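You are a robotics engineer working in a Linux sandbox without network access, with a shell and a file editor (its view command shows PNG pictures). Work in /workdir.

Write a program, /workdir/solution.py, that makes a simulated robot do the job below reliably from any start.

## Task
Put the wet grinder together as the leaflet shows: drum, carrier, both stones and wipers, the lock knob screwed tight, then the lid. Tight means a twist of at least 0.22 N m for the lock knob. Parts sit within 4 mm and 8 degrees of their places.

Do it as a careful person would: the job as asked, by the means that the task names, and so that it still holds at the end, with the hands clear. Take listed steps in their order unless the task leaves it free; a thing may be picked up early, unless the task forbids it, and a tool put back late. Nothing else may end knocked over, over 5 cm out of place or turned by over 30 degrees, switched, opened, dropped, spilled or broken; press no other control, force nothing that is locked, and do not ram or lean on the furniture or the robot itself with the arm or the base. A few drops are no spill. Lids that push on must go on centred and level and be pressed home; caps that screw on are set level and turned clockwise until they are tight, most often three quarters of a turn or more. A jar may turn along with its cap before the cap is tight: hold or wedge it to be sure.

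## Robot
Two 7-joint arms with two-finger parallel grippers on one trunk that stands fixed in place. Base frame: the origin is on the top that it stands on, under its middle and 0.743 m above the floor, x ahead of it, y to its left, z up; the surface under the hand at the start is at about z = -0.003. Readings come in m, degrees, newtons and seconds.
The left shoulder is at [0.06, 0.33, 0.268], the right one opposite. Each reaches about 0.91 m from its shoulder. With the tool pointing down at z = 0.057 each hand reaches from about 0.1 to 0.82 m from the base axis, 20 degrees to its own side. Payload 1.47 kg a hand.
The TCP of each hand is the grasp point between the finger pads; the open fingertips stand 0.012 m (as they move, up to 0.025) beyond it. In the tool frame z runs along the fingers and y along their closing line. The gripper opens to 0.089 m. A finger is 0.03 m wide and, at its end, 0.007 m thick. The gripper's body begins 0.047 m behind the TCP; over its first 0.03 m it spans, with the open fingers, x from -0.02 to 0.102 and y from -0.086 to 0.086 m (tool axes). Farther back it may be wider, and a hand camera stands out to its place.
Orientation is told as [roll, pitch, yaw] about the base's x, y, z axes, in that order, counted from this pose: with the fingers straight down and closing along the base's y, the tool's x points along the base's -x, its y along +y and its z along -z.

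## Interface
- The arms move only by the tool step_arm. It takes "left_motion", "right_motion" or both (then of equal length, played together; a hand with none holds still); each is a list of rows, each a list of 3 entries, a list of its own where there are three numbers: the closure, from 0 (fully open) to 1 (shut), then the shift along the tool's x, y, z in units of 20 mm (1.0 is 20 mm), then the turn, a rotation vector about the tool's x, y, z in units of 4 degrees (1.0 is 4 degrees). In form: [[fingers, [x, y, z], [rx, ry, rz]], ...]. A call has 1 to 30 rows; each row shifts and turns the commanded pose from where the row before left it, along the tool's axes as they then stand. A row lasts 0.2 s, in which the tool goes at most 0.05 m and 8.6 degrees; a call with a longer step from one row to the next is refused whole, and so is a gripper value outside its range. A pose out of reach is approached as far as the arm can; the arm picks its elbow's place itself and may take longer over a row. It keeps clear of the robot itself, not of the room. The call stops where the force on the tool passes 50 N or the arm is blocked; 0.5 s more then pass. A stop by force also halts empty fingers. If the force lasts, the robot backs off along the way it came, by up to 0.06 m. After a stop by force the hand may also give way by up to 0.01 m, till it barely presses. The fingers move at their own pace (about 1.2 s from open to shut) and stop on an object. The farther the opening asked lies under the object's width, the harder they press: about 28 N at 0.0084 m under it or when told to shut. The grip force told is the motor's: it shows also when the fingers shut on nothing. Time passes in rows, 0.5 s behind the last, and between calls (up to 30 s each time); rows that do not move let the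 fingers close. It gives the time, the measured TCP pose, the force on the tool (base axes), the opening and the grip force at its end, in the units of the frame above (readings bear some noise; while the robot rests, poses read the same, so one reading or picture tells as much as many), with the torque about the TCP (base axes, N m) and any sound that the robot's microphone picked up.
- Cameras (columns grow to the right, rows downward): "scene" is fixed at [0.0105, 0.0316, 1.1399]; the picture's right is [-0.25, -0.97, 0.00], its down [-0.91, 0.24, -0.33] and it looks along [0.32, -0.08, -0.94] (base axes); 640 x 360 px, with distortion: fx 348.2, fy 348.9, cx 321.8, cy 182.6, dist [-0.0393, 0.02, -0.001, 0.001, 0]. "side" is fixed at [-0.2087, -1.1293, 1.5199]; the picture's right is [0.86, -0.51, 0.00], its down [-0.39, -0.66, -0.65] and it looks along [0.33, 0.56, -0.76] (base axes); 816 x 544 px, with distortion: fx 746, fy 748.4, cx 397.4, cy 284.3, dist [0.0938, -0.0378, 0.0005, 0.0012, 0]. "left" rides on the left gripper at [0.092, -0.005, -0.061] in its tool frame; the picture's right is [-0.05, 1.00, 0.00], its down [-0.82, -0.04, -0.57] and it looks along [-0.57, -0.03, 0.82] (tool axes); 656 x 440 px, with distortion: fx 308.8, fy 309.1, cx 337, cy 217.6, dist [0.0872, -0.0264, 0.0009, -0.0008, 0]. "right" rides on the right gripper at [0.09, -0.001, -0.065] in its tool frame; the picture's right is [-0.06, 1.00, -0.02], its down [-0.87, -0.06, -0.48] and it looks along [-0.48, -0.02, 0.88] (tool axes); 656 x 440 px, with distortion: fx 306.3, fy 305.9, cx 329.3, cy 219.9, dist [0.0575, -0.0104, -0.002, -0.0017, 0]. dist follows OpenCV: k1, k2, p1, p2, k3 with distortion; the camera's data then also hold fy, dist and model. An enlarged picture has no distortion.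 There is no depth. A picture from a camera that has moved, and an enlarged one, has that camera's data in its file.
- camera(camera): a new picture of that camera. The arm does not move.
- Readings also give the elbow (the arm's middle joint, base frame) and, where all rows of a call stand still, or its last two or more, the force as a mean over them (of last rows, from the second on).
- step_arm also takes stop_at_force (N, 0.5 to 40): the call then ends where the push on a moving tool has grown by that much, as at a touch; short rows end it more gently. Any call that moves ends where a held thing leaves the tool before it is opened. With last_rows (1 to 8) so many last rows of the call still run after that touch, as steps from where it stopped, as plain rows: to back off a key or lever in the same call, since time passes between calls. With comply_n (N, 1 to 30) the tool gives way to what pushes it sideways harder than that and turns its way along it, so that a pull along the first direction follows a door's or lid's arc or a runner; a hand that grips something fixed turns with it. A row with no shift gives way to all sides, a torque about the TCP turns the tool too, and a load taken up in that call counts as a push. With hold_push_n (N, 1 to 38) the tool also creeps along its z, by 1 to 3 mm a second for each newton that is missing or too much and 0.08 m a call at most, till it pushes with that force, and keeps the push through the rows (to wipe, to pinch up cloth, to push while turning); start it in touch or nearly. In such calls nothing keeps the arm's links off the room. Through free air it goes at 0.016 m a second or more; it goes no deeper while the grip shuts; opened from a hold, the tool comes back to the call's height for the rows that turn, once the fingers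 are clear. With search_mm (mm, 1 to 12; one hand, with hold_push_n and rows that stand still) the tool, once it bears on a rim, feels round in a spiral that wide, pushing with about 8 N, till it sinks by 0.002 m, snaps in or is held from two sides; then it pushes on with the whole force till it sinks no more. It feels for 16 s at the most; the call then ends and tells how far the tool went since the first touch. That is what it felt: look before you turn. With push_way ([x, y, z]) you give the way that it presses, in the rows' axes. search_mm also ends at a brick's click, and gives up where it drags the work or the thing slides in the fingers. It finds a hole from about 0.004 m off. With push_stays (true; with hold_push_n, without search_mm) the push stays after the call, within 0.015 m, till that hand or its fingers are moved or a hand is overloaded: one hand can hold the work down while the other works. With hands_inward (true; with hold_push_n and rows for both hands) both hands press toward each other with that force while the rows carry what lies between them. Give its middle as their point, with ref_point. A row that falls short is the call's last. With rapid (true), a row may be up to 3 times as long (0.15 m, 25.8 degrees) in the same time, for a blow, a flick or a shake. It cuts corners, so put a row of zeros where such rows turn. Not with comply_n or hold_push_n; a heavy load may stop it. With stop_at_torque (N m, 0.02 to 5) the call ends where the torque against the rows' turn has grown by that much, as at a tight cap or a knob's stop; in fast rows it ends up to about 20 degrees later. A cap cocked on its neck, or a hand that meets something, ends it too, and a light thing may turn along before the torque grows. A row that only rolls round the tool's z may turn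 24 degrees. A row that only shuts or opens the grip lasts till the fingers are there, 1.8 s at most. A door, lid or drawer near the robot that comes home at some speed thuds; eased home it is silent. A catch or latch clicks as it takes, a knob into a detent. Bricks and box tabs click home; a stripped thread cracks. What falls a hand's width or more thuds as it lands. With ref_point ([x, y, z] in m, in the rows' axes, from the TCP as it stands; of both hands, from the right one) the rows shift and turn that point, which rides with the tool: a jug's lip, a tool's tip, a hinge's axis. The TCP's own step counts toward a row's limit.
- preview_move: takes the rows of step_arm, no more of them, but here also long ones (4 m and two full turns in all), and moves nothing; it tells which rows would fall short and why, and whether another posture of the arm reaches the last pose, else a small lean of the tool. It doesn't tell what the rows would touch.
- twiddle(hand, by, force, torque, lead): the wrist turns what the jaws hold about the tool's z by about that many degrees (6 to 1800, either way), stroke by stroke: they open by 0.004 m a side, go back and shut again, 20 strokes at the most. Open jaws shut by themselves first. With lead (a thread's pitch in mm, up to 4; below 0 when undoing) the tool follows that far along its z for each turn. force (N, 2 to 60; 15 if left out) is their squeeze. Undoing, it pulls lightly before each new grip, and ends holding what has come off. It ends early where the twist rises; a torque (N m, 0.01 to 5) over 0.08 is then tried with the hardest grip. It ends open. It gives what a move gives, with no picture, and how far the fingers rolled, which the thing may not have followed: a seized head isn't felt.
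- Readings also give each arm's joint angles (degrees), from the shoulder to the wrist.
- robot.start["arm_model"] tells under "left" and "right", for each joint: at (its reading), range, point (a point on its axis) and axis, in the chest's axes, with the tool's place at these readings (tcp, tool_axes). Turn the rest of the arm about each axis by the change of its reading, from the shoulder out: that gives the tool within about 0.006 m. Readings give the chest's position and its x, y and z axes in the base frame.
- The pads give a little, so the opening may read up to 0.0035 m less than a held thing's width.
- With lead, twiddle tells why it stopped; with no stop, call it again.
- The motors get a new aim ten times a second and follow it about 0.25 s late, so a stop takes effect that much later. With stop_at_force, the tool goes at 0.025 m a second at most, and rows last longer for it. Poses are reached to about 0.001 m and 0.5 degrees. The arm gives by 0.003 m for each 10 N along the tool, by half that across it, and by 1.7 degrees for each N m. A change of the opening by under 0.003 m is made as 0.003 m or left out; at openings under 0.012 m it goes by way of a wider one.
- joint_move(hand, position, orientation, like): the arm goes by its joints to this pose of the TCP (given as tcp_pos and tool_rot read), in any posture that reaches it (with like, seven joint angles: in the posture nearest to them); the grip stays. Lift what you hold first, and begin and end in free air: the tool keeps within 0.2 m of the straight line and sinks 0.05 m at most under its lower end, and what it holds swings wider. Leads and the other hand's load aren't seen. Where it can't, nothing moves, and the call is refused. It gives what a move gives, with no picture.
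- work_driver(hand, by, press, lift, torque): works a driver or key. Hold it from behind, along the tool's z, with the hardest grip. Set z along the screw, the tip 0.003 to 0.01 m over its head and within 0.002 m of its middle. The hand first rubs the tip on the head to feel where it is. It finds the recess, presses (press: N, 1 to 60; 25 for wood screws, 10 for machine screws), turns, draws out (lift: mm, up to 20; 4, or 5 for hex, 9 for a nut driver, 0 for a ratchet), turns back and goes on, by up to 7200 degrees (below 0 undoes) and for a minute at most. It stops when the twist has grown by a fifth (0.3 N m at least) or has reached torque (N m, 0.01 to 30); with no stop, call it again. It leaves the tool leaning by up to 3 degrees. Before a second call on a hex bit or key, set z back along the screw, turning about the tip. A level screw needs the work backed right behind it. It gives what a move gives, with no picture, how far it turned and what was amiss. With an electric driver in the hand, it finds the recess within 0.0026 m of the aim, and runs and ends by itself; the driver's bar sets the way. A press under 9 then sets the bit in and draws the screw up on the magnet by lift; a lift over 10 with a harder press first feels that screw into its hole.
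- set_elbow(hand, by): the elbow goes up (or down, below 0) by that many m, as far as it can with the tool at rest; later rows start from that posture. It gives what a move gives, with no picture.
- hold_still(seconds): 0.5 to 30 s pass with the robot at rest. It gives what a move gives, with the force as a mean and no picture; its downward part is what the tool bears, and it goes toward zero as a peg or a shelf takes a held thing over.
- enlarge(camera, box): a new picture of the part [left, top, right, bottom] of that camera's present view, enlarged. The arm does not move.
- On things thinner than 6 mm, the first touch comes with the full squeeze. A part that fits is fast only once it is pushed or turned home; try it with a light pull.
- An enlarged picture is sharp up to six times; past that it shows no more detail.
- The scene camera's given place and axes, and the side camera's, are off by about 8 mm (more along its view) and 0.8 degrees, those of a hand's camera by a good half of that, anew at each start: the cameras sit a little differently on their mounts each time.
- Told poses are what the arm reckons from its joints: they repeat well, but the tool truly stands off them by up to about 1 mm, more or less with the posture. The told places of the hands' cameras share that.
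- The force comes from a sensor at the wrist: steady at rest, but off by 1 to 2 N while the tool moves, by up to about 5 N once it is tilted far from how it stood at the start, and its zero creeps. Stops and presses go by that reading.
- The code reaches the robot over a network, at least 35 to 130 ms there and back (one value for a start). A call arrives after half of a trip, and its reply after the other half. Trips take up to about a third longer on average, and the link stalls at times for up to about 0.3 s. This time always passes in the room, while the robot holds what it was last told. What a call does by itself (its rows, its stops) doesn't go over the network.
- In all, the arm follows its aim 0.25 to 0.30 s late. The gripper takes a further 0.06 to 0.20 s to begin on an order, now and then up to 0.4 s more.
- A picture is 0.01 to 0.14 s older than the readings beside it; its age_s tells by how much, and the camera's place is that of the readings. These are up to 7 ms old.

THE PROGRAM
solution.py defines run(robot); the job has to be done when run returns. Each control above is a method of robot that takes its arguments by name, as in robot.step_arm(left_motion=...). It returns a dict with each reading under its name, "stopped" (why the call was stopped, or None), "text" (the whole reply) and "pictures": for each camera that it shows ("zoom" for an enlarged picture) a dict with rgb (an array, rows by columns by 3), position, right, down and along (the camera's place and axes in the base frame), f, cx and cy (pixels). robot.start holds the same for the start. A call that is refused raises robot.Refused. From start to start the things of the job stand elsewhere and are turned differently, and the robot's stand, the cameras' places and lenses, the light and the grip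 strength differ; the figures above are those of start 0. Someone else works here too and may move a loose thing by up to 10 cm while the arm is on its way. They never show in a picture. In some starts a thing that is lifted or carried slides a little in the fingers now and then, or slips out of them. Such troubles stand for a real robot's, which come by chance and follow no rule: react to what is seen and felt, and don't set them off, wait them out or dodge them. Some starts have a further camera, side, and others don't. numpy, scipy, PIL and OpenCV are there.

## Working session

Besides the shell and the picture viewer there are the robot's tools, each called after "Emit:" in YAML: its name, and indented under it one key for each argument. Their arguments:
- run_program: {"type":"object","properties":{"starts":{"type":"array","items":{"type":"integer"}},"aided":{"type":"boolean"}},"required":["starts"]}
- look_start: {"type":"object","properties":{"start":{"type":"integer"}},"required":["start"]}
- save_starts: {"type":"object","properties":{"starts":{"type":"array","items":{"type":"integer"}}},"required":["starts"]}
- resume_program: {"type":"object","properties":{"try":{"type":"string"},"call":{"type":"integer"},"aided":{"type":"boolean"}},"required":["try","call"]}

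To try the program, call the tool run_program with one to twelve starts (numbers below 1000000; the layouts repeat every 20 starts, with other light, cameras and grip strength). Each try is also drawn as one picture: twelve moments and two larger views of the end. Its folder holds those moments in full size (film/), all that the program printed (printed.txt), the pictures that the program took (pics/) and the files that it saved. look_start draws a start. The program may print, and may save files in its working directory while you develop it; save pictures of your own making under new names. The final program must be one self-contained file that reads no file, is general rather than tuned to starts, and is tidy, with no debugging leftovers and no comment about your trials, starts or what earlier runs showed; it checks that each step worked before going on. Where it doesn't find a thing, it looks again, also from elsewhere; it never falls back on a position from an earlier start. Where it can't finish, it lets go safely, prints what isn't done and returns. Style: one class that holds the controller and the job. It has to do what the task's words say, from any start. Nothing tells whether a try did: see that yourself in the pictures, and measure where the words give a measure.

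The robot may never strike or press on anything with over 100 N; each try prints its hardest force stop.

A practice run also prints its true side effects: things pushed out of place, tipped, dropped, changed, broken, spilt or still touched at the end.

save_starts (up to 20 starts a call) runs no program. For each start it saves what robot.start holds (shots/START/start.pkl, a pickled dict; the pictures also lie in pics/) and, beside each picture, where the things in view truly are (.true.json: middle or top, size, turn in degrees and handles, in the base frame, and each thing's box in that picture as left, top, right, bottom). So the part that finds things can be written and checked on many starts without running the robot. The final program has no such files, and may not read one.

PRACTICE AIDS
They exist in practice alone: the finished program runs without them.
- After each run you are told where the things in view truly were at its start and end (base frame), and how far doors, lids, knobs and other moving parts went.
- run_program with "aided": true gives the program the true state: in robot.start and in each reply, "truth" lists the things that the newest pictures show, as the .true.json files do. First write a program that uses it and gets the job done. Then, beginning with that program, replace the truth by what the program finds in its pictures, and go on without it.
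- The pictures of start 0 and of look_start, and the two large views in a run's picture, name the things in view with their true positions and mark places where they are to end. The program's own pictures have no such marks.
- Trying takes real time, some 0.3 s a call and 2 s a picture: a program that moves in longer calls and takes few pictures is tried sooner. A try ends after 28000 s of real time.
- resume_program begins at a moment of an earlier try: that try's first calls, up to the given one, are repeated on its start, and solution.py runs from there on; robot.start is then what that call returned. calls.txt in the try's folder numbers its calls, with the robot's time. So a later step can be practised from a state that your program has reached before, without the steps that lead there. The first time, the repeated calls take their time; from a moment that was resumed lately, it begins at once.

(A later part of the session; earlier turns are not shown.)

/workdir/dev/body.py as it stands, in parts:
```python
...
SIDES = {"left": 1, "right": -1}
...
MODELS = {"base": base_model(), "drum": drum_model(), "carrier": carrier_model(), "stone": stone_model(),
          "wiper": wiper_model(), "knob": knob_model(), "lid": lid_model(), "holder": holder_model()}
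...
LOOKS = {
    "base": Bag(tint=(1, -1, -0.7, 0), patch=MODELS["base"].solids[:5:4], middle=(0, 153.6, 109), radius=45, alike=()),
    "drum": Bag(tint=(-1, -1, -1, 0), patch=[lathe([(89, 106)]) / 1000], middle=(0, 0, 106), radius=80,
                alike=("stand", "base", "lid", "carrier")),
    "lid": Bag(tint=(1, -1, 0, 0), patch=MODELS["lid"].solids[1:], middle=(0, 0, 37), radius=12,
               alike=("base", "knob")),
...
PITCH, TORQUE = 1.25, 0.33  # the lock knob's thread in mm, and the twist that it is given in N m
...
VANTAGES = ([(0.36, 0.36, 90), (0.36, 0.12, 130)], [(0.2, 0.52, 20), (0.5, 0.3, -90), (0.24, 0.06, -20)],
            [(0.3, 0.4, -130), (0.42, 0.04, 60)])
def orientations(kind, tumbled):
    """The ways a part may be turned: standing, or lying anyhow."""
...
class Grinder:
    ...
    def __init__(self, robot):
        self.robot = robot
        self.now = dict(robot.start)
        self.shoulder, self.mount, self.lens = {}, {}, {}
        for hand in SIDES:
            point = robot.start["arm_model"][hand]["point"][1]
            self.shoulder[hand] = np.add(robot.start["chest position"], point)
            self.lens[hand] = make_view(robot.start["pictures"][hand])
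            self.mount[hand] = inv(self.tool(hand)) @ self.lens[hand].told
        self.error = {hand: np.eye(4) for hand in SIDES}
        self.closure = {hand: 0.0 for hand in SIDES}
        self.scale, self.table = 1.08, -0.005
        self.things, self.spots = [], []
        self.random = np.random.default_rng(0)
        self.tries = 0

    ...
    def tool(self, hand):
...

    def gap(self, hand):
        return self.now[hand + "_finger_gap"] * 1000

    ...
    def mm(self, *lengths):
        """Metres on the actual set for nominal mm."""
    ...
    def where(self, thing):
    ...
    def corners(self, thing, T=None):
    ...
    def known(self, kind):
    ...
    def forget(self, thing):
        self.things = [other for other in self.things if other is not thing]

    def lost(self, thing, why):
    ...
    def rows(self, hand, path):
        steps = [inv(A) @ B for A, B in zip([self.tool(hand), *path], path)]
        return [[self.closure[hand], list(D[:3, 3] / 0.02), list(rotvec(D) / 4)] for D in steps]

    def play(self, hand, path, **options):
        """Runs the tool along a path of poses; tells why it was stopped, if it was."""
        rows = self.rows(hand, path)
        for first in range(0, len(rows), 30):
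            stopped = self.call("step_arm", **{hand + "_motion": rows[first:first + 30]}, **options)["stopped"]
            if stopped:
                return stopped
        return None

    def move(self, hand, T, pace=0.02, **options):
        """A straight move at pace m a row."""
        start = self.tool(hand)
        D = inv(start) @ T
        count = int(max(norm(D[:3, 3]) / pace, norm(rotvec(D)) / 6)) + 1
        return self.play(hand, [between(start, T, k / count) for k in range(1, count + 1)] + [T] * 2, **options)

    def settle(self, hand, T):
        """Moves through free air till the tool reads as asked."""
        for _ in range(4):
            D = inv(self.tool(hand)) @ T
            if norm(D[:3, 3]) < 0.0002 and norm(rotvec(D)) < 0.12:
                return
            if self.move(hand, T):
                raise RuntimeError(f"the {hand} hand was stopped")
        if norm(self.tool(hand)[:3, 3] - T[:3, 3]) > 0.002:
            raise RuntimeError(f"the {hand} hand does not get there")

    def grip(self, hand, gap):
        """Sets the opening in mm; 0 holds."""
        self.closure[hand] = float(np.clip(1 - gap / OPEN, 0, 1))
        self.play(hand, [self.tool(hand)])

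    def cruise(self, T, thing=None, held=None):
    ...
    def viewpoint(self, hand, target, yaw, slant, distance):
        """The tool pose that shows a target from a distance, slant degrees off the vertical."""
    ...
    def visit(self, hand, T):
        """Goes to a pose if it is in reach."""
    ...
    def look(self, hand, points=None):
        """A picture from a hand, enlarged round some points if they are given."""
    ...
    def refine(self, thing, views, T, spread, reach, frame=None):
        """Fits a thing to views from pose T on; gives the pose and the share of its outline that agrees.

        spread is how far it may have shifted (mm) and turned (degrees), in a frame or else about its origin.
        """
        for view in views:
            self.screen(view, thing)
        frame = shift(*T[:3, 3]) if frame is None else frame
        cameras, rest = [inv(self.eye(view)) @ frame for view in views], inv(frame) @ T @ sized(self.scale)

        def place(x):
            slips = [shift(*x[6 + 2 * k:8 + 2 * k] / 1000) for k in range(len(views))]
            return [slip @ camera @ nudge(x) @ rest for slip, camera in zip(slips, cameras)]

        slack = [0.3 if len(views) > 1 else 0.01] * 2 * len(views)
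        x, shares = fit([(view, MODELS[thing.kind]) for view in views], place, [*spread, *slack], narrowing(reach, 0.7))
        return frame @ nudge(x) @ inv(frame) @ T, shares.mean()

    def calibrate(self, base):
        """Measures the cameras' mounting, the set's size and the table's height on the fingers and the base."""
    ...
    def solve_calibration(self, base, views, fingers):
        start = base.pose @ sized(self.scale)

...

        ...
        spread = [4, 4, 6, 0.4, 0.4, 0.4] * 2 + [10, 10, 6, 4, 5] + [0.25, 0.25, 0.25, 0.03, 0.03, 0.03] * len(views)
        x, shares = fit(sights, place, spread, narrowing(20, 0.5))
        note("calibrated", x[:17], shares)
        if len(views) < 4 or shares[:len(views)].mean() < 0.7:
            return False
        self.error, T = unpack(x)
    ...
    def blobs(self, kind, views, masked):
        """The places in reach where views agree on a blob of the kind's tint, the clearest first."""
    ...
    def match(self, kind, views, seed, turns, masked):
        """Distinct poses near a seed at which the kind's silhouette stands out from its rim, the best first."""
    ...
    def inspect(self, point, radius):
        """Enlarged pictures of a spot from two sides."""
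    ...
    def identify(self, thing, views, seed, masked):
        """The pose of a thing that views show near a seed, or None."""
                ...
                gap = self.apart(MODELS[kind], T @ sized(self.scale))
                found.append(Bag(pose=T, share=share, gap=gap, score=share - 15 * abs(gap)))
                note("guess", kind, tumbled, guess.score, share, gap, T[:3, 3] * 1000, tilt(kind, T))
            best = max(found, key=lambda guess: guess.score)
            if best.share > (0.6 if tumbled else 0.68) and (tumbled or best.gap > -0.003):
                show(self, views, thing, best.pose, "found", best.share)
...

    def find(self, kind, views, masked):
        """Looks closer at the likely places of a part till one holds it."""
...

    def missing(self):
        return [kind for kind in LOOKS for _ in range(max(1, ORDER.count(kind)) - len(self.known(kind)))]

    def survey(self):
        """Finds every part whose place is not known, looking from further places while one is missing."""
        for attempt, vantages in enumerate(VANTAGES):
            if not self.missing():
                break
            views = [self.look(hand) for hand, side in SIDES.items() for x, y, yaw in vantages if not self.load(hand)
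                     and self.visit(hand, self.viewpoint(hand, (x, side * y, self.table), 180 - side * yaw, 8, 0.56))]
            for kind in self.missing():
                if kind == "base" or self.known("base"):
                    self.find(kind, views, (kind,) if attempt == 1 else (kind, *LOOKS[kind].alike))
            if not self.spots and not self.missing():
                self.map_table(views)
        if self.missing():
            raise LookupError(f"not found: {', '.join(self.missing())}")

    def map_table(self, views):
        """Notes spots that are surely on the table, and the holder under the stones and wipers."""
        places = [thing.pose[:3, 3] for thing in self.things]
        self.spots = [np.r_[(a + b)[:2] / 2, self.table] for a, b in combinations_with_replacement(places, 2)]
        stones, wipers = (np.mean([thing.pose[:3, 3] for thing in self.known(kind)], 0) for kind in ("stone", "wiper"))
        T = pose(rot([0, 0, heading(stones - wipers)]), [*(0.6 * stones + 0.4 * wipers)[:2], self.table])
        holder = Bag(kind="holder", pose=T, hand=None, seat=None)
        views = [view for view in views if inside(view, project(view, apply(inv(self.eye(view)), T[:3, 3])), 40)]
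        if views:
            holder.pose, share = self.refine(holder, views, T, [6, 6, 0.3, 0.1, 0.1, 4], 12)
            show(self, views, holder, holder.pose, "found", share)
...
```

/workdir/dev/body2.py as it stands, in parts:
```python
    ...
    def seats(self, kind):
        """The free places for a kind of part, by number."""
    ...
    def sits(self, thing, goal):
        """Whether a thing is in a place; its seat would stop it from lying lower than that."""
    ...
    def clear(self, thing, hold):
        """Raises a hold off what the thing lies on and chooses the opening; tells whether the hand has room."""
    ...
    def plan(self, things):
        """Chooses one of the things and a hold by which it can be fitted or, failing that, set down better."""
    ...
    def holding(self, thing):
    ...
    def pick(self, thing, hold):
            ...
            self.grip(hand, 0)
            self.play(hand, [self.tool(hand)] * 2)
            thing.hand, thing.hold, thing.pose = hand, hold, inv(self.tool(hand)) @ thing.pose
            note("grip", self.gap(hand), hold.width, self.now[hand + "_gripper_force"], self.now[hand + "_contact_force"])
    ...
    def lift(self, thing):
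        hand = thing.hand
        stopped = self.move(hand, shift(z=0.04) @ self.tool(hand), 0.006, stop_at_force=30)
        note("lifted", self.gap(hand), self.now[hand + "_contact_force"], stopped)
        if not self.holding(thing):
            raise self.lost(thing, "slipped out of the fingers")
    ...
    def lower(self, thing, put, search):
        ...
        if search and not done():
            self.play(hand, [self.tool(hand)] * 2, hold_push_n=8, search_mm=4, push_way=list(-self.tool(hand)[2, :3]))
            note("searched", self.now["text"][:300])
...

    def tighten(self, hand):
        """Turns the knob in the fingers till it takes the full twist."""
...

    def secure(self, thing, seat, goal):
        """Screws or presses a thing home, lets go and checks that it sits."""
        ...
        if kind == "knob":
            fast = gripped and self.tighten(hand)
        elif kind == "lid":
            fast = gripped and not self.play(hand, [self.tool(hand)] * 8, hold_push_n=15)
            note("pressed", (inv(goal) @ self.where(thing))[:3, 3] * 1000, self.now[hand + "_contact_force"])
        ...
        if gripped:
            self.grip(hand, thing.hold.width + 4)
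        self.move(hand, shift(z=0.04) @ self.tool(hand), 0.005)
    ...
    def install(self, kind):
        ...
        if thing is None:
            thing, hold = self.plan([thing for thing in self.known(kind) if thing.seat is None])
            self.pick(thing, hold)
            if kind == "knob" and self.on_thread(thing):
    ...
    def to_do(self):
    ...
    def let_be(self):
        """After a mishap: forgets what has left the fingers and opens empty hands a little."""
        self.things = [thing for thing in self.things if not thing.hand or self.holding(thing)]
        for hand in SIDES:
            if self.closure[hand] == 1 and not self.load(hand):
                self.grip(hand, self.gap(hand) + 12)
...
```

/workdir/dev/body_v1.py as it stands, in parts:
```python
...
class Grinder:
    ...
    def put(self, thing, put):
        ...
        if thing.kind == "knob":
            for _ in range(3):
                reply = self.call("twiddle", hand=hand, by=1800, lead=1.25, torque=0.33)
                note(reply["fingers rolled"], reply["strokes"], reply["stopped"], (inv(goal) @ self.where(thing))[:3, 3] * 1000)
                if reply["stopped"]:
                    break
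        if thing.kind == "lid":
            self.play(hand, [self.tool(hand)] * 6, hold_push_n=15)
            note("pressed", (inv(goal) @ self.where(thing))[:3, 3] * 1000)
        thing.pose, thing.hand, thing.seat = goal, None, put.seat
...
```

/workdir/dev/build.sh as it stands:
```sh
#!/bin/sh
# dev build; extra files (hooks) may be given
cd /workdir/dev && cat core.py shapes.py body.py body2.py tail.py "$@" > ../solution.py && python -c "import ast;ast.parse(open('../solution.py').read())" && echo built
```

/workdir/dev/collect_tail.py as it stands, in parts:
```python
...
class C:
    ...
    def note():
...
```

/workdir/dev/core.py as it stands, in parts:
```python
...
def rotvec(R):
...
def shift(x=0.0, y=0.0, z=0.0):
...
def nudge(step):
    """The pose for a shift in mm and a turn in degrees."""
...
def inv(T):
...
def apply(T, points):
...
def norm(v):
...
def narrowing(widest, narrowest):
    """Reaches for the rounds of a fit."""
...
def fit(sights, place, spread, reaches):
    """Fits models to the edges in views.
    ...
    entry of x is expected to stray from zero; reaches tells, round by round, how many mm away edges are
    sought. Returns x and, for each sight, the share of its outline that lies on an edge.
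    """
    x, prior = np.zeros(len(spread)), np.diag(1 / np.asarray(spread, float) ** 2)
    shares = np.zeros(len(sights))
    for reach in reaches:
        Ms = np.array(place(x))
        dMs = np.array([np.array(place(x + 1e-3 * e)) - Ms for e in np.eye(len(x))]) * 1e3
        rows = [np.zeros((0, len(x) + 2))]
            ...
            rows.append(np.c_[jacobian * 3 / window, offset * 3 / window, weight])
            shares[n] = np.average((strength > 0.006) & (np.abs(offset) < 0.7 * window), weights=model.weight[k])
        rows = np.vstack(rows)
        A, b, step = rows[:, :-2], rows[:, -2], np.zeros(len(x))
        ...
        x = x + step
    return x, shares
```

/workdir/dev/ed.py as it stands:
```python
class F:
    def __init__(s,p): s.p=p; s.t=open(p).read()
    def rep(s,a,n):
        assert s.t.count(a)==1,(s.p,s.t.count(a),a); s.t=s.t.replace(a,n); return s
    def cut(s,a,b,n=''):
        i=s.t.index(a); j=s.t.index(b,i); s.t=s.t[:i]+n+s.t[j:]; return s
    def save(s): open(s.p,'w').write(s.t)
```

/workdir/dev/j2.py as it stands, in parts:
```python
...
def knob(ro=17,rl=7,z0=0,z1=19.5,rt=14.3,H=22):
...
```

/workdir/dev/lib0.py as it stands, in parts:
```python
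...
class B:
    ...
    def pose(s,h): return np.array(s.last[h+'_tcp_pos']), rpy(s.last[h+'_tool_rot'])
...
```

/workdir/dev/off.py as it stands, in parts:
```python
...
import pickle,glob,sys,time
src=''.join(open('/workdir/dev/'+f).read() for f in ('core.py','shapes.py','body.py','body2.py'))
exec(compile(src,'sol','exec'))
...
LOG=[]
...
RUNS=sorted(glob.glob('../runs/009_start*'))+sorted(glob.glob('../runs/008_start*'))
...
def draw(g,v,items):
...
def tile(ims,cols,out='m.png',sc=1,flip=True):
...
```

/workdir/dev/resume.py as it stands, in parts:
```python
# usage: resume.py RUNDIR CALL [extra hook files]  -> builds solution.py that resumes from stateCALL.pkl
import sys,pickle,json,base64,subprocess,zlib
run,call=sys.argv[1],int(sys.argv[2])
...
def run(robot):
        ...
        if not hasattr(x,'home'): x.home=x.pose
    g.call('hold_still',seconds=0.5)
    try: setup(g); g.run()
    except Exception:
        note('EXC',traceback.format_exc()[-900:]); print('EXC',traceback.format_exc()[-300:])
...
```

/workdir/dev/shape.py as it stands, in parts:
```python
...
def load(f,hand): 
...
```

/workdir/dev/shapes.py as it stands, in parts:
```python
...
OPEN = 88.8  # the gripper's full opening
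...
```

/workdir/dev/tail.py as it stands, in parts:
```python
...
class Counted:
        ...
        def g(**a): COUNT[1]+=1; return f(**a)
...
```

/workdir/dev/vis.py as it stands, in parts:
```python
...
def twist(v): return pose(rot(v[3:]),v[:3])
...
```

Emit:
run_program:
  starts: [117]
  aided: true

```text
start 117: the program ran to its end; ended at 87 s after 55 calls; force stops 0; side effects: none; picture: runs/016_start117/film.png
truly, at the start (base frame, m): wet grinder base middle [0.466, 0.095, 0.092], turned -114.0 degrees; grinder drum middle [0.566, 0.344, 0.052], turned -109.0 degrees; roller carrier middle [0.191, -0.121, 0.038], turned -101.0 degrees; roller stone middle [0.361, 0.431, 0.031], turned 165.0 degrees; roller stone middle [0.338, 0.344, 0.031], turned 165.0 degrees; batter wiper middle [0.394, 0.554, 0.052], turned 75.0 degrees; batter wiper middle [0.385, 0.519, 0.052], turned 69.0 degrees; grinder lid middle [0.419, -0.206, 0.019], turned -108.0 degrees; lock knob middle [0.129, -0.231, 0.006], turned -97.0 degrees; roller holder middle [0.364, 0.443, 0.014], turned -105.0 degrees
truly, at the end (base frame, m): wet grinder base middle [0.466, 0.095, 0.092], turned -114.0 degrees; grinder drum middle [0.566, 0.344, 0.052], turned -109.0 degrees; roller carrier middle [0.191, -0.121, 0.038], turned -101.0 degrees; roller stone middle [0.361, 0.431, 0.031], turned 165.0 degrees; roller stone middle [0.338, 0.344, 0.031], turned 165.0 degrees; batter wiper middle [0.394, 0.554, 0.052], turned 75.0 degrees; batter wiper middle [0.385, 0.519, 0.052], turned 69.0 degrees; grinder lid middle [0.419, -0.206, 0.019], turned -108.0 degrees; lock knob middle [0.129, -0.231, 0.006], turned -97.0 degrees; roller holder middle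 [0.364, 0.443, 0.014], turned -105.0 degrees; wet grinder leaflet middle [0.617, -0.321, 0.123], turned -103.0 degrees
```

```bash
cd /workdir/dev; python - <<'E'
import pickle,numpy as np
f=lambda a,p=1:' '.join('%.*f'%(p,x) for x in a)
o=pickle.load(open('../runs/016_start117/out.pkl','rb'))
for t,c,e,r,j in o: print(t,f(c),'|',f(e),'|',f(r,2),'|',f((j-o[0][4])*10,0) if t in('y','yaw') else '')
E
```

```text
y 0.0 0.3 0.0 | 0.0 -0.3 0.0 | -0.00 0.00 0.00 | 0 0 0 0 0 0 0
y 0.0 0.6 0.0 | -0.5 0.3 -0.1 | -0.00 0.00 0.00 | 1 0 0 -1 0 0 1
y 0.0 0.9 0.0 | 0.2 0.5 -0.1 | -0.00 0.00 0.00 | 1 2 0 -3 -1 0 1
y 0.0 1.2 0.0 | 0.2 0.2 -0.1 | -0.00 0.00 0.00 | 1 2 0 -3 -1 0 1
y 0.0 1.5 0.0 | 0.2 -0.1 -0.1 | -0.00 0.00 0.00 | 1 2 0 -3 -1 0 1
y 0.0 1.8 0.0 | -0.6 0.5 -0.2 | -0.00 0.00 0.00 | 2 3 1 -4 -1 0 3
y 0.0 2.1 0.0 | 0.4 0.8 -0.3 | -0.00 0.00 0.00 | 2 5 1 -6 -1 1 3
y 0.0 2.4 0.0 | 0.3 0.5 -0.3 | -0.00 0.00 0.00 | 2 4 1 -6 -1 1 3
y 0.0 2.1 0.0 | 0.3 0.8 -0.3 | -0.00 0.00 0.00 | 2 4 1 -6 -1 1 3
y 0.0 1.8 0.0 | 0.3 1.1 -0.3 | -0.00 0.00 0.00 | 2 4 1 -6 -1 1 3
y 0.0 1.5 0.0 | -0.5 1.1 -0.4 | -0.00 0.00 0.00 | 2 2 1 -4 -1 0 3
y 0.0 1.2 0.0 | -0.2 0.1 -0.3 | -0.00 0.00 0.00 | 1 2 0 -3 -1 0 1
y 0.0 0.9 0.0 | -0.1 0.5 -0.4 | -0.00 0.00 0.00 | 1 2 0 -3 -1 0 1
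y 0.0 0.6 0.0 | -0.1 0.8 -0.4 | -0.00 0.00 0.00 | 1 2 0 -3 -1 0 1
y 0.0 0.3 0.0 | -0.1 1.1 -0.4 | -0.00 0.00 0.00 | 1 2 0 -3 -1 0 1
y 0.0 0.0 0.0 | -0.2 0.0 -0.3 | -0.00 0.00 0.00 | 0 0 0 0 0 -1 0
yaw 0.0 0.0 0.0 | -0.2 0.0 -0.3 | 0.00 0.00 -0.10 | 0 0 0 0 0 -1 0
yaw 0.0 0.0 0.0 | -0.2 0.0 -0.3 | 0.00 0.00 -0.20 | 0 0 0 0 0 -1 0
yaw 0.0 0.0 0.0 | -0.2 0.0 -0.3 | -0.00 0.00 0.20 | 0 0 0 0 0 -1 -5
yaw 0.0 0.0 0.0 | -0.2 0.0 -0.3 | -0.00 0.00 0.10 | 0 0 0 0 0 -1 -5
yaw 0.0 0.0 0.0 | -0.2 0.0 -0.3 | -0.00 0.00 -0.00 | 0 0 0 0 0 -1 -5
yaw 0.0 0.0 0.0 | -0.2 0.0 -0.3 | -0.00 0.00 0.10 | 0 0 0 0 0 -1 -5
yaw 0.0 0.0 0.0 | -0.2 0.0 -0.3 | -0.00 0.00 0.20 | 0 0 0 0 0 -1 -5
yaw 0.0 0.0 0.0 | -0.2 0.0 -0.3 | -0.00 0.00 0.30 | 0 0 0 0 0 -1 -5
yaw 0.0 0.0 0.0 | -0.2 0.0 -0.4 | 0.00 0.00 -0.10 | 0 0 0 0 0 -1 0
yaw 0.0 0.0 0.0 | -0.2 0.0 -0.4 | -0.00 0.00 -0.00 | 0 0 0 0 0 -1 0
Y 0.0 5.0 0.0 | -0.1 0.2 -0.4 | -0.00 0.00 -0.00 | 
Y 0.0 0.0 0.0 | -0.1 1.1 -0.7 | -0.00 0.00 -0.00 | 
Y 0.0 5.0 0.0 | 0.1 0.1 -0.6 | -0.00 0.00 -0.00 | 
Y 0.0 0.0 0.0 | -0.1 0.9 -0.8 | -0.00 0.00 -0.00 | 
X 5.0 0.0 0.0 | 0.1 0.6 -0.7 | -0.00 0.00 -0.00 | 
X 0.0 0.0 0.0 | -0.5 0.6 -0.7 | -0.00 0.00 -0.00 | 
X 5.0 0.0 0.0 | -0.5 0.4 -0.8 | -0.00 0.00 -0.00 | 
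X 0.0 0.0 0.0 | -0.3 0.8 0.1 | -0.00 0.00 -0.00 | 
z 0.0 0.0 -8.0 | -0.2 0.8 -0.4 | -0.00 0.00 -0.00 | 
z 0.0 0.0 -16.0 | -0.1 1.0 0.1 | -0.00 0.00 -0.00 | 
z 0.0 0.0 -24.0 | -0.1 0.7 -0.5 | -0.00 0.00 -0.00 | 
z 0.0 0.0 -32.0 | -0.4 0.6 0.0 | -0.00 0.00 -0.00 | 
z 0.0 0.0 -40.0 | -0.3 0.6 -0.4 | -0.00 0.00 -0.00 | 
z 0.0 0.0 -48.0 | -0.4 0.7 0.1 | -0.00 0.00 -0.00 | 
z 0.0 0.0 -56.0 | -0.4 0.7 -0.2 | -0.00 0.00 -0.00 | 
z 0.0 0.0 -64.0 | -0.1 1.0 0.1 | -0.00 0.00 -0.00 | 
z 0.0 0.0 -72.0 | -0.6 0.5 -0.5 | -0.00 0.00 -0.00 | 
z 0.0 0.0 -80.0 | -0.5 0.6 -0.4 | -0.00 0.00 -0.00 | 
z 0.0 0.0 -88.0 | 0.1 0.8 -0.2 | -0.00 0.00 -0.00 | 
z 0.0 0.0 -96.0 | -0.2 0.7 -0.1 | -0.00 0.00 -0.00 | 
z 0.0 0.0 -104.0 | -0.3 0.4 -0.2 | -0.00 0.00 -0.00 | 
z 0.0 0.0 -112.0 | -0.1 0.6 -0.2 | -0.00 0.00 -0.00 | 
z 0.0 0.0 -104.0 | -0.2 0.7 -0.2 | -0.00 0.00 -0.00 | 
z 0.0 0.0 -96.0 | 0.1 0.4 0.1 | -0.00 0.00 -0.00 | 
z 0.0 0.0 -88.0 | -0.1 0.4 -0.2 | -0.00 0.00 -0.00 | 
z 0.0 0.0 -80.0 | -0.3 0.1 -0.3 | -0.00 0.00 -0.00 | 
```

```bash
cd /workdir/dev
python - <<'E'
from ed import F
k=F('core.py')
k.rep('''    sought. Returns x and, for each sight, the share of its outline that lies on an edge.
''','''    sought. Returns x and, for each sight, how much outline it shows and how much of that lies on an edge.
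''').rep('''    shares = np.zeros(len(sights))
    for reach in reaches:
''','''    for reach in reaches:
        shown, agreed = np.zeros((2, len(sights)))
''').rep('''            shares[n] = np.average((strength > 0.006) & (np.abs(offset) < 0.7 * window), weights=model.weight[k])
''','''            shown[n] = model.weight[k].sum()
            agreed[n] = model.weight[k] @ ((strength > 0.006) & (np.abs(offset) < 0.7 * window))
''').rep("    return x, shares\n","    return x, shown, agreed\n").save()
b=F('body.py')
b.rep('MODELS["lid"].solids[1:]','MODELS["lid"].solids[1:3]')
b.rep('''        x, shares = fit([(view, MODELS[thing.kind]) for view in views], place, [*spread, *slack], narrowing(reach, 0.7))
        return frame @ nudge(x) @ inv(frame) @ T, shares.mean()
''','''        sights = [(view, MODELS[thing.kind]) for view in views]
        x, shown, agreed = fit(sights, place, [*spread, *slack], narrowing(reach, 0.7))
        return frame @ nudge(x) @ inv(frame) @ T, agreed.sum() / max(shown.sum(), 30 * len(views))
''')
b.rep('''        x, shares = fit(sights, place, spread, narrowing(20, 0.5))
        note("calibrated", x[:17], shares)
        if len(views) < 4 or shares[:len(views)].mean() < 0.7:
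''','''        x, shown, agreed = fit(sights, place, spread, narrowing(20, 0.5))
        note("calibrated", x[:17], agreed / (shown + 1))
        if len(views) < 4 or (agreed / (shown + 1))[:len(views)].mean() < 0.7:
''')
b.rep('''        self.closure = {hand: 0.0 for hand in SIDES}
''','''        self.closure = {hand: 0.0 for hand in SIDES}
        self.asked = {hand: self.tool(hand) for hand in SIDES}
''').rep('''        self.things, self.spots = [], []
''','''        self.things, self.traces, self.unseen, self.spots = [], [], [], []
''')
b.rep('''    def gap(self, hand):''','''    def aim(self, hand):
        """The pose from which the next rows count; the tool follows it in steps of 1 mm and half a degree."""
        D = inv(self.tool(hand)) @ self.asked[hand]
        return self.tool(hand) @ nudge([*np.clip(D[:3, 3] * 1000, -0.55, 0.55), *np.clip(rotvec(D), -0.28, 0.28)])

    def gap(self, hand):''')
b.rep('''        self.things = [other for other in self.things if other is not thing]
''','''        """Drops a thing from what is known, leaving a trace of where it last stood."""
        self.things = [other for other in self.things if other is not thing]
        self.traces.append((thing.kind, apply(thing.home, self.mm(*LOOKS[thing.kind].middle))))
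''')
b.rep("zip([self.tool(hand), *path], path)","zip([self.aim(hand), *path], path)")
b.rep('''            if stopped:
                return stopped
        return None
''','''            if stopped:
                self.asked[hand] = self.tool(hand)
                return stopped
        self.asked[hand] = path[-1]
        return None

    def stay(self, hand, rows, **options):
        return self.play(hand, [self.aim(hand)] * rows, **options)
''')
b.rep('''        start = self.tool(hand)
        D = inv(start) @ T
''','''        start = self.aim(hand)
        D = inv(start) @ T
''')
b.cut('''        for _ in range(4):
            D = inv(self.tool(hand)) @ T''','''    def grip(self''','''        for _ in range(3):
            if self.move(hand, T):
                break
            if norm((self.aim(hand) - T)[:3, 3]) < 0.0003:
                return
        raise RuntimeError(f"the {hand} hand does not get there")

''')
b.rep("        self.play(hand, [self.tool(hand)])\n","        self.stay(hand, 1)\n")
b.rep('''            if best.share > (0.6 if tumbled else 0.68) and (tumbled or best.gap > -0.003):''',
'''            if best.share > (0.6 if tumbled else 0.68) and abs(best.gap) < (0.006 if tumbled else 0.004):''')
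b.cut('''    def find(self, kind, views, masked):''','''    def missing(self):''','''    def find(self, kind, seeds, masked, views=()):
        """Looks closer at likely places of a part till one holds it."""
        thing = Bag(kind=kind, pose=None, hand=None, seat=0 if kind == "base" else None)
        for seed in seeds:
            if kind == "base":
                thing.pose = self.match(kind, views, seed, orientations(kind, False), masked)[0].pose
                thing.pose = thing.pose if self.calibrate(thing) else None
            else:
                span = norm(MODELS[kind].corners * self.scale - self.mm(*LOOKS[kind].middle)).max()
                close = self.inspect(seed, min(span + 0.03, 0.11))
                thing.pose = self.identify(thing, close, seed, masked) if close else None
            if thing.pose is not None:
                if kind not in ("base", "knob"):
                    thing.seat = next((seat for seat, goal in self.seats(kind).items() if self.sits(thing, goal)), None)
                thing.home = thing.pose
                self.things.append(thing)
                return

''')
b.cut('''    def survey(self):''','''    def map_table(''','''    def survey(self):
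        """Finds the parts whose places are not known: first where they last stood, then from more and more places.

        A part that does not turn up is looked for again when its turn comes.
        """
        def wanted():
            return [kind for kind in self.missing() if kind not in self.unseen or kind in ("base", *self.to_do()[:1])]

        while self.traces:
            kind, seed = self.traces.pop()
            self.find(kind, [seed], (kind,))
        for attempt, vantages in enumerate(VANTAGES):
            if not wanted():
                break
            views = [self.look(hand) for hand, side in SIDES.items() for x, y, yaw in vantages if not self.load(hand)
                     and self.visit(hand, self.viewpoint(hand, (x, side * y, self.table), 180 - side * yaw, 8, 0.56))]
            for kind in wanted():
                masked = (kind,) if attempt == 1 else (kind, *LOOKS[kind].alike)
                if kind == "base" or self.known("base"):
                    self.find(kind, self.blobs(kind, views, masked), masked, views)
            if not self.spots and not {"stone", "wiper"} & set(self.missing()):
                self.map_table(views)
        self.unseen = self.missing()

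''')
b.save()
c=F('body2.py')
c.rep('''            self.play(hand, [self.tool(hand)] * 2)
''','''            self.stay(hand, 2)
''').rep("self.play(hand, [self.tool(hand)] * 2, hold_push_n=8,","self.stay(hand, 2, hold_push_n=8,")
c.rep("self.play(hand, [self.tool(hand)] * 8, hold_push_n=15)","self.stay(hand, 8, hold_push_n=15)")
c.rep('''        hand = thing.hand
        self.forget(thing)
        self.grip(hand, thing.hold.gap)
''','''        hand, thing.home = thing.hand, self.where(thing)
        self.forget(thing)
        self.grip(hand, thing.hold.gap)
''')
c.cut('''    def tighten(self, hand):''','''    def secure(''','''    def tighten(self, knob):
        """Starts the knob on its thread, takes it at the full depth again and turns till it takes the full twist."""
        hand, slid = knob.hand, (knob.pose - inv(knob.hold.tool) @ knob.home)[2, 3]
        for by in (360, *[1800] * 8):
            reply = self.call("twiddle", hand=hand, by=by, lead=PITCH, torque=TORQUE)
            note("twiddle", reply["fingers rolled"], reply["stopped"], self.tool(hand)[:3, 3] * 1000, slid * 1000)
            self.closure[hand] = 1 - self.gap(hand) / OPEN
            if reply["stopped"]:
                return "rose to the torque" in reply["stopped"]
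            if by == 360 and slid > 0.002:
                self.move(hand, self.tool(hand) @ shift(z=slid), 0.002, stop_at_force=3)
        return False

''')
c.rep("gripped and self.tighten(hand)","gripped and self.tighten(thing)")
c.rep('''            thing, hold = self.plan([thing for thing in self.known(kind) if thing.seat is None])
''','''            loose = [thing for thing in self.known(kind) if thing.seat is None]
            if not loose:
                raise LookupError(f"not found: {', '.join(self.missing())}")
            thing, hold = self.plan(loose)
''')
c.rep('''        self.things = [thing for thing in self.things if not thing.hand or self.holding(thing)]
        for hand in SIDES:
''','''        for hand in SIDES:
            if self.load(hand) and not self.holding(self.load(hand)):
                self.forget(self.load(hand))
''')
c.save()
F('resume.py').rep("    g.call('hold_still',seconds=0.5)\n","    g.call('hold_still',seconds=0.5)\n    for k,v in dict(asked={{h:g.tool(h) for h in SIDES}},traces=[],unseen=[]).items(): vars(g).setdefault(k,v)\n").save()
E
cat t6.py; cat t5.py; cat t9.py
```

```text
import off
from off import *
rng=np.random.default_rng(1)
if len(sys.argv)>1: QK[:]=eval(sys.argv[1])
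for r in RUNS:
    g,V,T=load(r); out=[]; t0=time.time()
    for kind in LOOKS:
        for n in range(len(T[kind])):
            th=Bag(kind=kind,pose=T[kind][n],hand=None,seat=None)
            if kind!='base':
                off.LOG.clear(); c=apply(th.pose,g.mm(*LOOKS[kind].middle))
                vs=[v for v in V if v.name.startswith('%s %d'%(NAMES[kind],n))]
                P=g.identify(th,vs,c+rng.normal(0,0.008,3),(kind,*LOOKS[kind].alike))
                G=sorted([l for l in off.LOG if l[0]=='guess'],key=lambda l:-l[4])
                out.append('%s %s %s/%s%s'%(kind[:2],'NONE' if P is None else '%.1f %2.0fd'%(norm(P[:3,3]-th.pose[:3,3])*1000,astray(kind,P,th.pose)),'%.2f'%G[0][4],'%.2f'%G[1][4] if len(G)>1 else '-','T' if any(l[2] for l in G) else ''))
            g.things.append(th)
    print(r[-2:],'|'.join(out),'%.0fs'%(time.time()-t0))
import off
from off import *
for r in RUNS:
    g,V,T=load(r); W=[v for v in V if v.name.startswith('over')]; out=[]; t0=time.time()
    for kind in LOOKS:
        for n in range(len(T[kind])):
            off.LOG.clear(); left=[t for t in T[kind] if not any(th.pose is t for th in g.things)]
            seeds=list(g.blobs(kind,W,(kind,*LOOKS[kind].alike))); sc=[l[3] for l in off.LOG]
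            D=np.array([[norm(s-apply(t,g.mm(*LOOKS[kind].middle))) for t in left] for s in seeds])
            k=next((i for i in range(4) if D[i].min()<0.04),None)
            bad=next((sc[i] for i in range(4) if D[i].min()>0.04),0)
            out.append('%s #%s %2d %.2f/%.2f'%(kind[:2],k,D[k or 0].min()*1000,sc[k or 0],bad)+(str([np.round(seeds[i]*100).astype(int) for i in range(4) if D[i].min()>0.04][0]) if kind=='wiper' and n else ''))
            g.things.append(Bag(kind=kind,pose=left[D[k or 0].argmin()],hand=None,seat=None))
    print(r[-2:],' | '.join(out),'%.0fs'%(time.time()-t0))
import off
from off import *
rng=np.random.default_rng(1)
# base match + calibration from scratch, offline
for r in RUNS:
    g,V,T=load(r); B=T['base'][0]; s=g.scale; E=g.error; t0=time.time()
    g.scale,g.table,g.error=1.08,-0.005,{h:np.eye(4) for h in SIDES}
    W=[v for v in V if v.name.startswith('over')]
    seed=next(g.blobs('base',W,('base',))); P=g.match('base',W,seed,orientations('base',False),('base',))[0].pose
    th=Bag(kind='base',pose=P,hand=None,seat=0); vs=[v for v in V if v.name.startswith('base')]
    for v in vs: g.screen(v,th)
    ok=g.solve_calibration(th,vs,[v for v in V if v.name.startswith('finger')])
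    print(r[-2:],'s %.3f'%s,(P-B)[:3,3]*1000,'%.1f'%astray('base',P,B),ok,'%.3f'%g.scale,(th.pose-B)[:3,3]*1000,'%.2f'%off.LOG[-1][2][:10].min(),np.r_[[(g.error[h]-E[h])[:3,3]*1000 for h in SIDES]].ravel(),'%.0fs'%(time.time()-t0))
```

```bash
cd /workdir/dev; python - <<'E'
from ed import F
b=F('body.py')
b.cut('''        for _ in range(3):
            if self.move(hand, T):''','''    def grip(self''','''        for tolerance in (0.0003, 0.0003, 0.0015):
            if self.move(hand, T):
                break
            if norm((self.aim(hand) - T)[:3, 3]) < tolerance:
                return
        raise RuntimeError(f"the {hand} hand does not get there")

''').save()
c=F('body2.py')
c.rep('''            self.closure[hand] = 1 - self.gap(hand) / OPEN
''','''            self.closure[hand], self.asked[hand] = max(0, 1 - self.gap(hand) / OPEN), self.tool(hand)
''').rep("self.grip(hand, thing.hold.width + 4)","self.grip(hand, max(thing.hold.width, self.gap(hand)) + 4)").rep('''slid * 1000)''','''slid * 1000, self.gap(hand))''').save()
E
(python t9.py > /tmp/t9.txt 2>&1 &) ; python t6.py | cut -c1-230; cut -c1-100 /tmp/t9.txt; ./build.sh
```

```text
40 dr 1.3  0d 0.83/-|li 1.7  0d 0.97/-|ca 1.6  0d 0.88/0.14|kn 1.2  0d 1.00/0.99|st NONE 0.94/0.91T|st NONE 0.94/0.92T|wi NONE 0.97/0.97T|wi NONE 0.85/0.85T 29s
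41 dr 0.5  0d 0.82/-|li 0.9  0d 0.98/-|ca 0.6  0d 0.94/0.17|kn 0.4  0d 0.98/0.90|st NONE 0.90/0.89T|st NONE 0.97/0.96T|wi NONE 0.72/0.72T|wi NONE 0.78/0.78T 32s
43 dr 0.8  0d 0.83/-|li 1.5  0d 0.98/-|ca 1.9  0d 0.91/0.16|kn 0.8  0d 0.97/0.97|st NONE 0.93/0.93T|st NONE 0.95/0.93T|wi NONE 0.90/0.90T|wi NONE 0.83/0.80T 29s
44 dr 0.3  0d 0.83/-|li 0.6  0d 0.97/-|ca 0.6  0d 0.90/0.13|kn 1.0  1d 0.98/0.97|st NONE 0.94/0.94T|st NONE 0.95/0.94T|wi NONE 0.76/0.76T|wi NONE 0.91/0.88T 26s
45 dr 1.0  0d 0.82/-|li 0.3  0d 0.97/-|ca 1.1  0d 0.85/0.15|kn 0.6  0d 0.99/0.96|st NONE 0.92/0.92T|st NONE 0.95/0.95T|wi NONE 0.98/0.98T|wi NONE 0.93/0.93T 25s
46 dr 0.6  0d 0.83/-|li 1.0  0d 0.97/-|ca 0.8  0d 0.91/0.16|kn 0.7  0d 0.97/0.93|st NONE 0.93/0.92T|st NONE 0.92/0.90T|wi NONE 0.89/0.74T|wi NONE 0.81/0.81T 26s
49 dr 0.9  0d 0.79/-|li 0.4  0d 0.96/-|ca 1.2  0d 0.87/0.14|kn 0.8  0d 0.99/0.99|st NONE 0.92/0.91T|st NONE 0.93/0.93T|wi NONE 0.93/0.93T|wi NONE 0.95/0.95T 28s
51 dr 0.7  0d 0.80/-|li 0.3  0d 0.98/-|ca 0.3  0d 0.91/0.18|kn 0.5  1d 0.97/0.96|st NONE 0.92/0.91T|st NONE 0.95/0.93T|wi NONE 0.89/0.88T|wi NONE 0.84/0.84T 26s
52 dr 0.9  0d 0.84/-|li 0.4  0d 0.81/-|ca 0.7  0d 0.85/0.17|kn 0.4  0d 1.00/0.99|st NONE 0.92/0.92T|st NONE 0.81/0.81T|wi NONE 0.82/0.79T|wi NONE 0.79/0.79T 28s
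59 dr 0.2  0d 0.82/-|li 0.1  0d 0.97/-|ca 0.2  0d 0.89/0.15|kn 1.3  1d 1.00/0.99|st NONE 0.94/0.94T|st NONE 0.92/0.91T|wi NONE 0.76/0.72T|wi NONE 0.81/0.78T 25s
27 dr 0.7  0d 0.86/-|li 1.1  0d 0.96/-|ca 0.7  0d 0.87/0.13|kn 1.0  1d 0.99/0.51|st NONE 0.95/0.94T|st NONE 0.93/0.93T|wi NONE 0.85/0.79T|wi NONE 0.41/0.39T 27s
32 dr 1.4  0d 0.83/-|li 0.7  0d 0.98/-|ca 0.7  0d 0.87/0.18|kn 0.4  0d 0.99/0.77|st NONE 0.91/0.88T|st NONE 0.81/0.81T|wi NONE 0.85/0.85T|wi NONE 0.82/0.82T 30s
40 s 0.998 [-12.88   1.68  -1.81] 0.3 True 0.998 [-0.03 -0.07  0.45] 0.88 [ 0.02  0.04 -0.03  0.03  
41 s 1.094 [ 5.53  5.81 -1.09] 1.0 True 1.094 [ 0.03 -0.    0.08] 0.91 [-0.01  0.06 -0.03  0.02  0.0
43 s 1.079 [-4.73  6.65  3.12] 2.1 True 1.079 [ 0.01 -0.05 -0.1 ] 0.87 [-0.05  0.05  0.03 -0.07  0.1
44 s 1.113 [3.17 3.57 7.89] 2.4 True 1.112 [-0.01  0.01  0.27] 0.87 [ 0.03  0.03  0.01  0.03  0.05 -
45 s 1.036 [-4.03 -3.53 -6.11] 0.1 True 1.036 [-0.02  0.    0.07] 0.87 [-0.04  0.07 -0.02 -0.01  0.0
46 s 1.016 [-5.49  2.02 -5.01] 0.9 True 1.016 [ 0.   -0.02  0.11] 0.90 [ 0.04  0.08 -0.04  0.05  0.0
49 s 1.128 [ 3.73 -1.82  4.58] 0.2 True 1.128 [ 0.01 -0.01 -0.09] 0.86 [-0.05  0.09 -0.08 -0.02  0.0
51 s 1.080 [-4.19 -5.46 -7.13] 0.0 True 1.079 [-0.   -0.01  0.37] 0.91 [-0.01  0.06  0.01 -0.    0.0
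52 s 1.157 [17.54 -5.69 -2.11] 0.4 True 1.157 [-0.03  0.    0.22] 0.88 [ 0.01  0.06 -0.02  0.03  0.0
59 s 1.003 [-12.68   2.39  -3.5 ] 1.4 True 1.003 [-0.01 -0.02  0.02] 0.90 [ 0.05  0.08 -0.04  0.05  
27 s 1.118 [ 6.06 11.35 -4.22] 3.3 True 1.118 [-0.02  0.    0.37] 0.89 [ 0.07  0.03 -0.    0.    0.0
32 s 1.158 [12.62 -2.44  1.05] 0.5 True 1.158 [ 0.01 -0.01  0.21] 0.88 [ 0.01  0.04 -0.02  0.    0.0
built
```

```bash
cd /workdir/dev; python - <<'E'
from ed import F
b=F('body.py')
b.rep('''                found.append(Bag(pose=T, share=share, gap=gap, score=share - 15 * abs(gap)))
''','''                floats = gap > 0.006 and self.corners(thing, T)[:, 2].min() > self.table + self.mm(40)
                share *= not floats and gap > (-0.006 if tumbled else -0.003)
                found.append(Bag(pose=T, share=share, score=share - 15 * abs(gap)))
''').rep(" and abs(best.gap) < (0.006 if tumbled else 0.004):",":").save()
E
python t6.py | sed 's/dr.*kn/kn/' | cut -c1-230; ./build.sh
```

```text
40 kn 1.2  0d 1.00/0.99|st 1.1  0d 0.94/0.53|st 0.5  0d 0.91/0.53|wi 1.2  0d 0.97/0.97|wi 0.5  0d 0.85/0.85 3s
41 kn 0.4  0d 0.98/0.90|st 1.2  0d 0.89/0.47|st 0.6  0d 0.96/0.40|wi 0.5  0d 0.72/0.72|wi 0.5  0d 0.78/0.78 3s
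43 kn 0.8  0d 0.97/0.97|st 0.7  0d 0.93/0.42|st 0.7  0d 0.95/0.47|wi 0.6  0d 0.90/0.90|wi 0.8  0d 0.83/0.80 3s
44 kn 1.0  1d 0.98/0.97|st 0.5  0d 0.92/0.48|st 0.4  0d 0.94/0.52|wi 0.8  1d 0.76/0.76|wi 0.7  0d 0.91/0.88 3s
45 kn 0.6  0d 0.99/0.96|st 0.9  0d 0.92/0.91|st 1.3  1d 0.95/0.95|wi 30.6 13d 0.98/0.77|wi 1.8  0d 0.93/0.93 3s
46 kn 0.7  0d 0.97/0.93|st 0.9  0d 0.91/0.32|st 1.1  0d 0.92/0.50|wi 49.4  0d 0.89/0.74|wi 0.2  0d 0.81/0.81 3s
49 kn 0.8  0d 0.99/0.99|st 0.8  0d 0.92/0.42|st 0.6  1d 0.92/0.48|wi 1.2  0d 0.93/0.93|wi 1.0  0d 0.95/0.55 3s
51 kn 0.5  1d 0.97/0.96|st 0.5  0d 0.92/0.52|st 0.5  0d 0.93/0.53|wi 0.8  1d 0.89/0.88|wi 0.4  0d 0.84/0.84 3s
52 kn 0.4  0d 1.00/0.99|st 0.4  0d 0.92/0.45|st 0.5  0d 0.79/0.42|wi 0.8  0d 0.79/0.79|wi 1.0  0d 0.79/0.79 3s
59 kn 1.3  1d 1.00/0.99|st 0.5  0d 0.94/0.93|st 0.3  0d 0.92/0.48|wi 1.3  0d 0.76/0.72|wi 0.9  0d 0.81/0.47 3s
27 kn 1.0  1d 0.99/0.51|st 1.3  0d 0.93/0.43|st 0.3  0d 0.93/0.50|wi 37.6  5d 0.85/0.79|wi NONE 0.41/0.39T 10s
32 kn 0.4  0d 0.99/0.77|st 1.6  0d 0.88/0.48|st 1.2  0d 0.80/0.38|wi 1.7  0d 0.84/0.84|wi 0.5  0d 0.82/0.82 3s
built
```

```bash
cd /workdir/dev; python - <<'E'
import off
from off import *
g,V,T=load(RUNS[-2])
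for kind in LOOKS:
    for t in T[kind]: g.things.append(Bag(kind=kind,pose=t,hand=None,seat=None))
th=g.things.pop(); vs=[v for v in V if v.name.startswith('batter wiper 1')]
for d in ([0,0,0],[.008,-.008,.008],[-.01,.01,-.01]):
  off.LOG.clear()
  P=g.identify(th,vs,apply(th.pose,g.mm(*LOOKS['wiper'].middle))+d,('wiper',*LOOKS['wiper'].alike))
  print(len(vs),th.pose[:3,3],[(round(l[3],2),round(l[4],2),round(l[5],4),np.round(l[6])) for l in off.LOG[:3]])
tile([draw(g,v,[('wiper',th.pose)]) for v in vs],3,sc=.5)
E
```

```text
2 [0.16 0.11 0.1 ] [(np.float64(2.66), np.float64(0.31), np.float64(0.0022), array([166., 105.,  89.])), (np.float64(2.57), np.float64(0.48), 0.01, array([160., 103., 126.])), (np.float64(2.12), np.float64(0.0), 0.01, array([155., 106., 136.]))]
2 [0.16 0.11 0.1 ] [(np.float64(2.81), np.float64(0.0), np.float64(-0.0042), array([164., 108.,  82.])), (np.float64(2.65), np.float64(0.47), np.float64(-0.0029), array([165., 114.,  84.])), (np.float64(2.11), np.float64(0.27), np.float64(-0.0006), array([164., 110.,  86.]))]
2 [0.16 0.11 0.1 ] [(np.float64(2.76), np.float64(0.29), np.float64(-0.0007), array([165., 107.,  86.])), (np.float64(2.5), np.float64(0.6), 0.01, array([162., 107., 108.])), (np.float64(2.35), np.float64(0.27), np.float64(-0.0006), array([164., 110.,  86.]))]
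```

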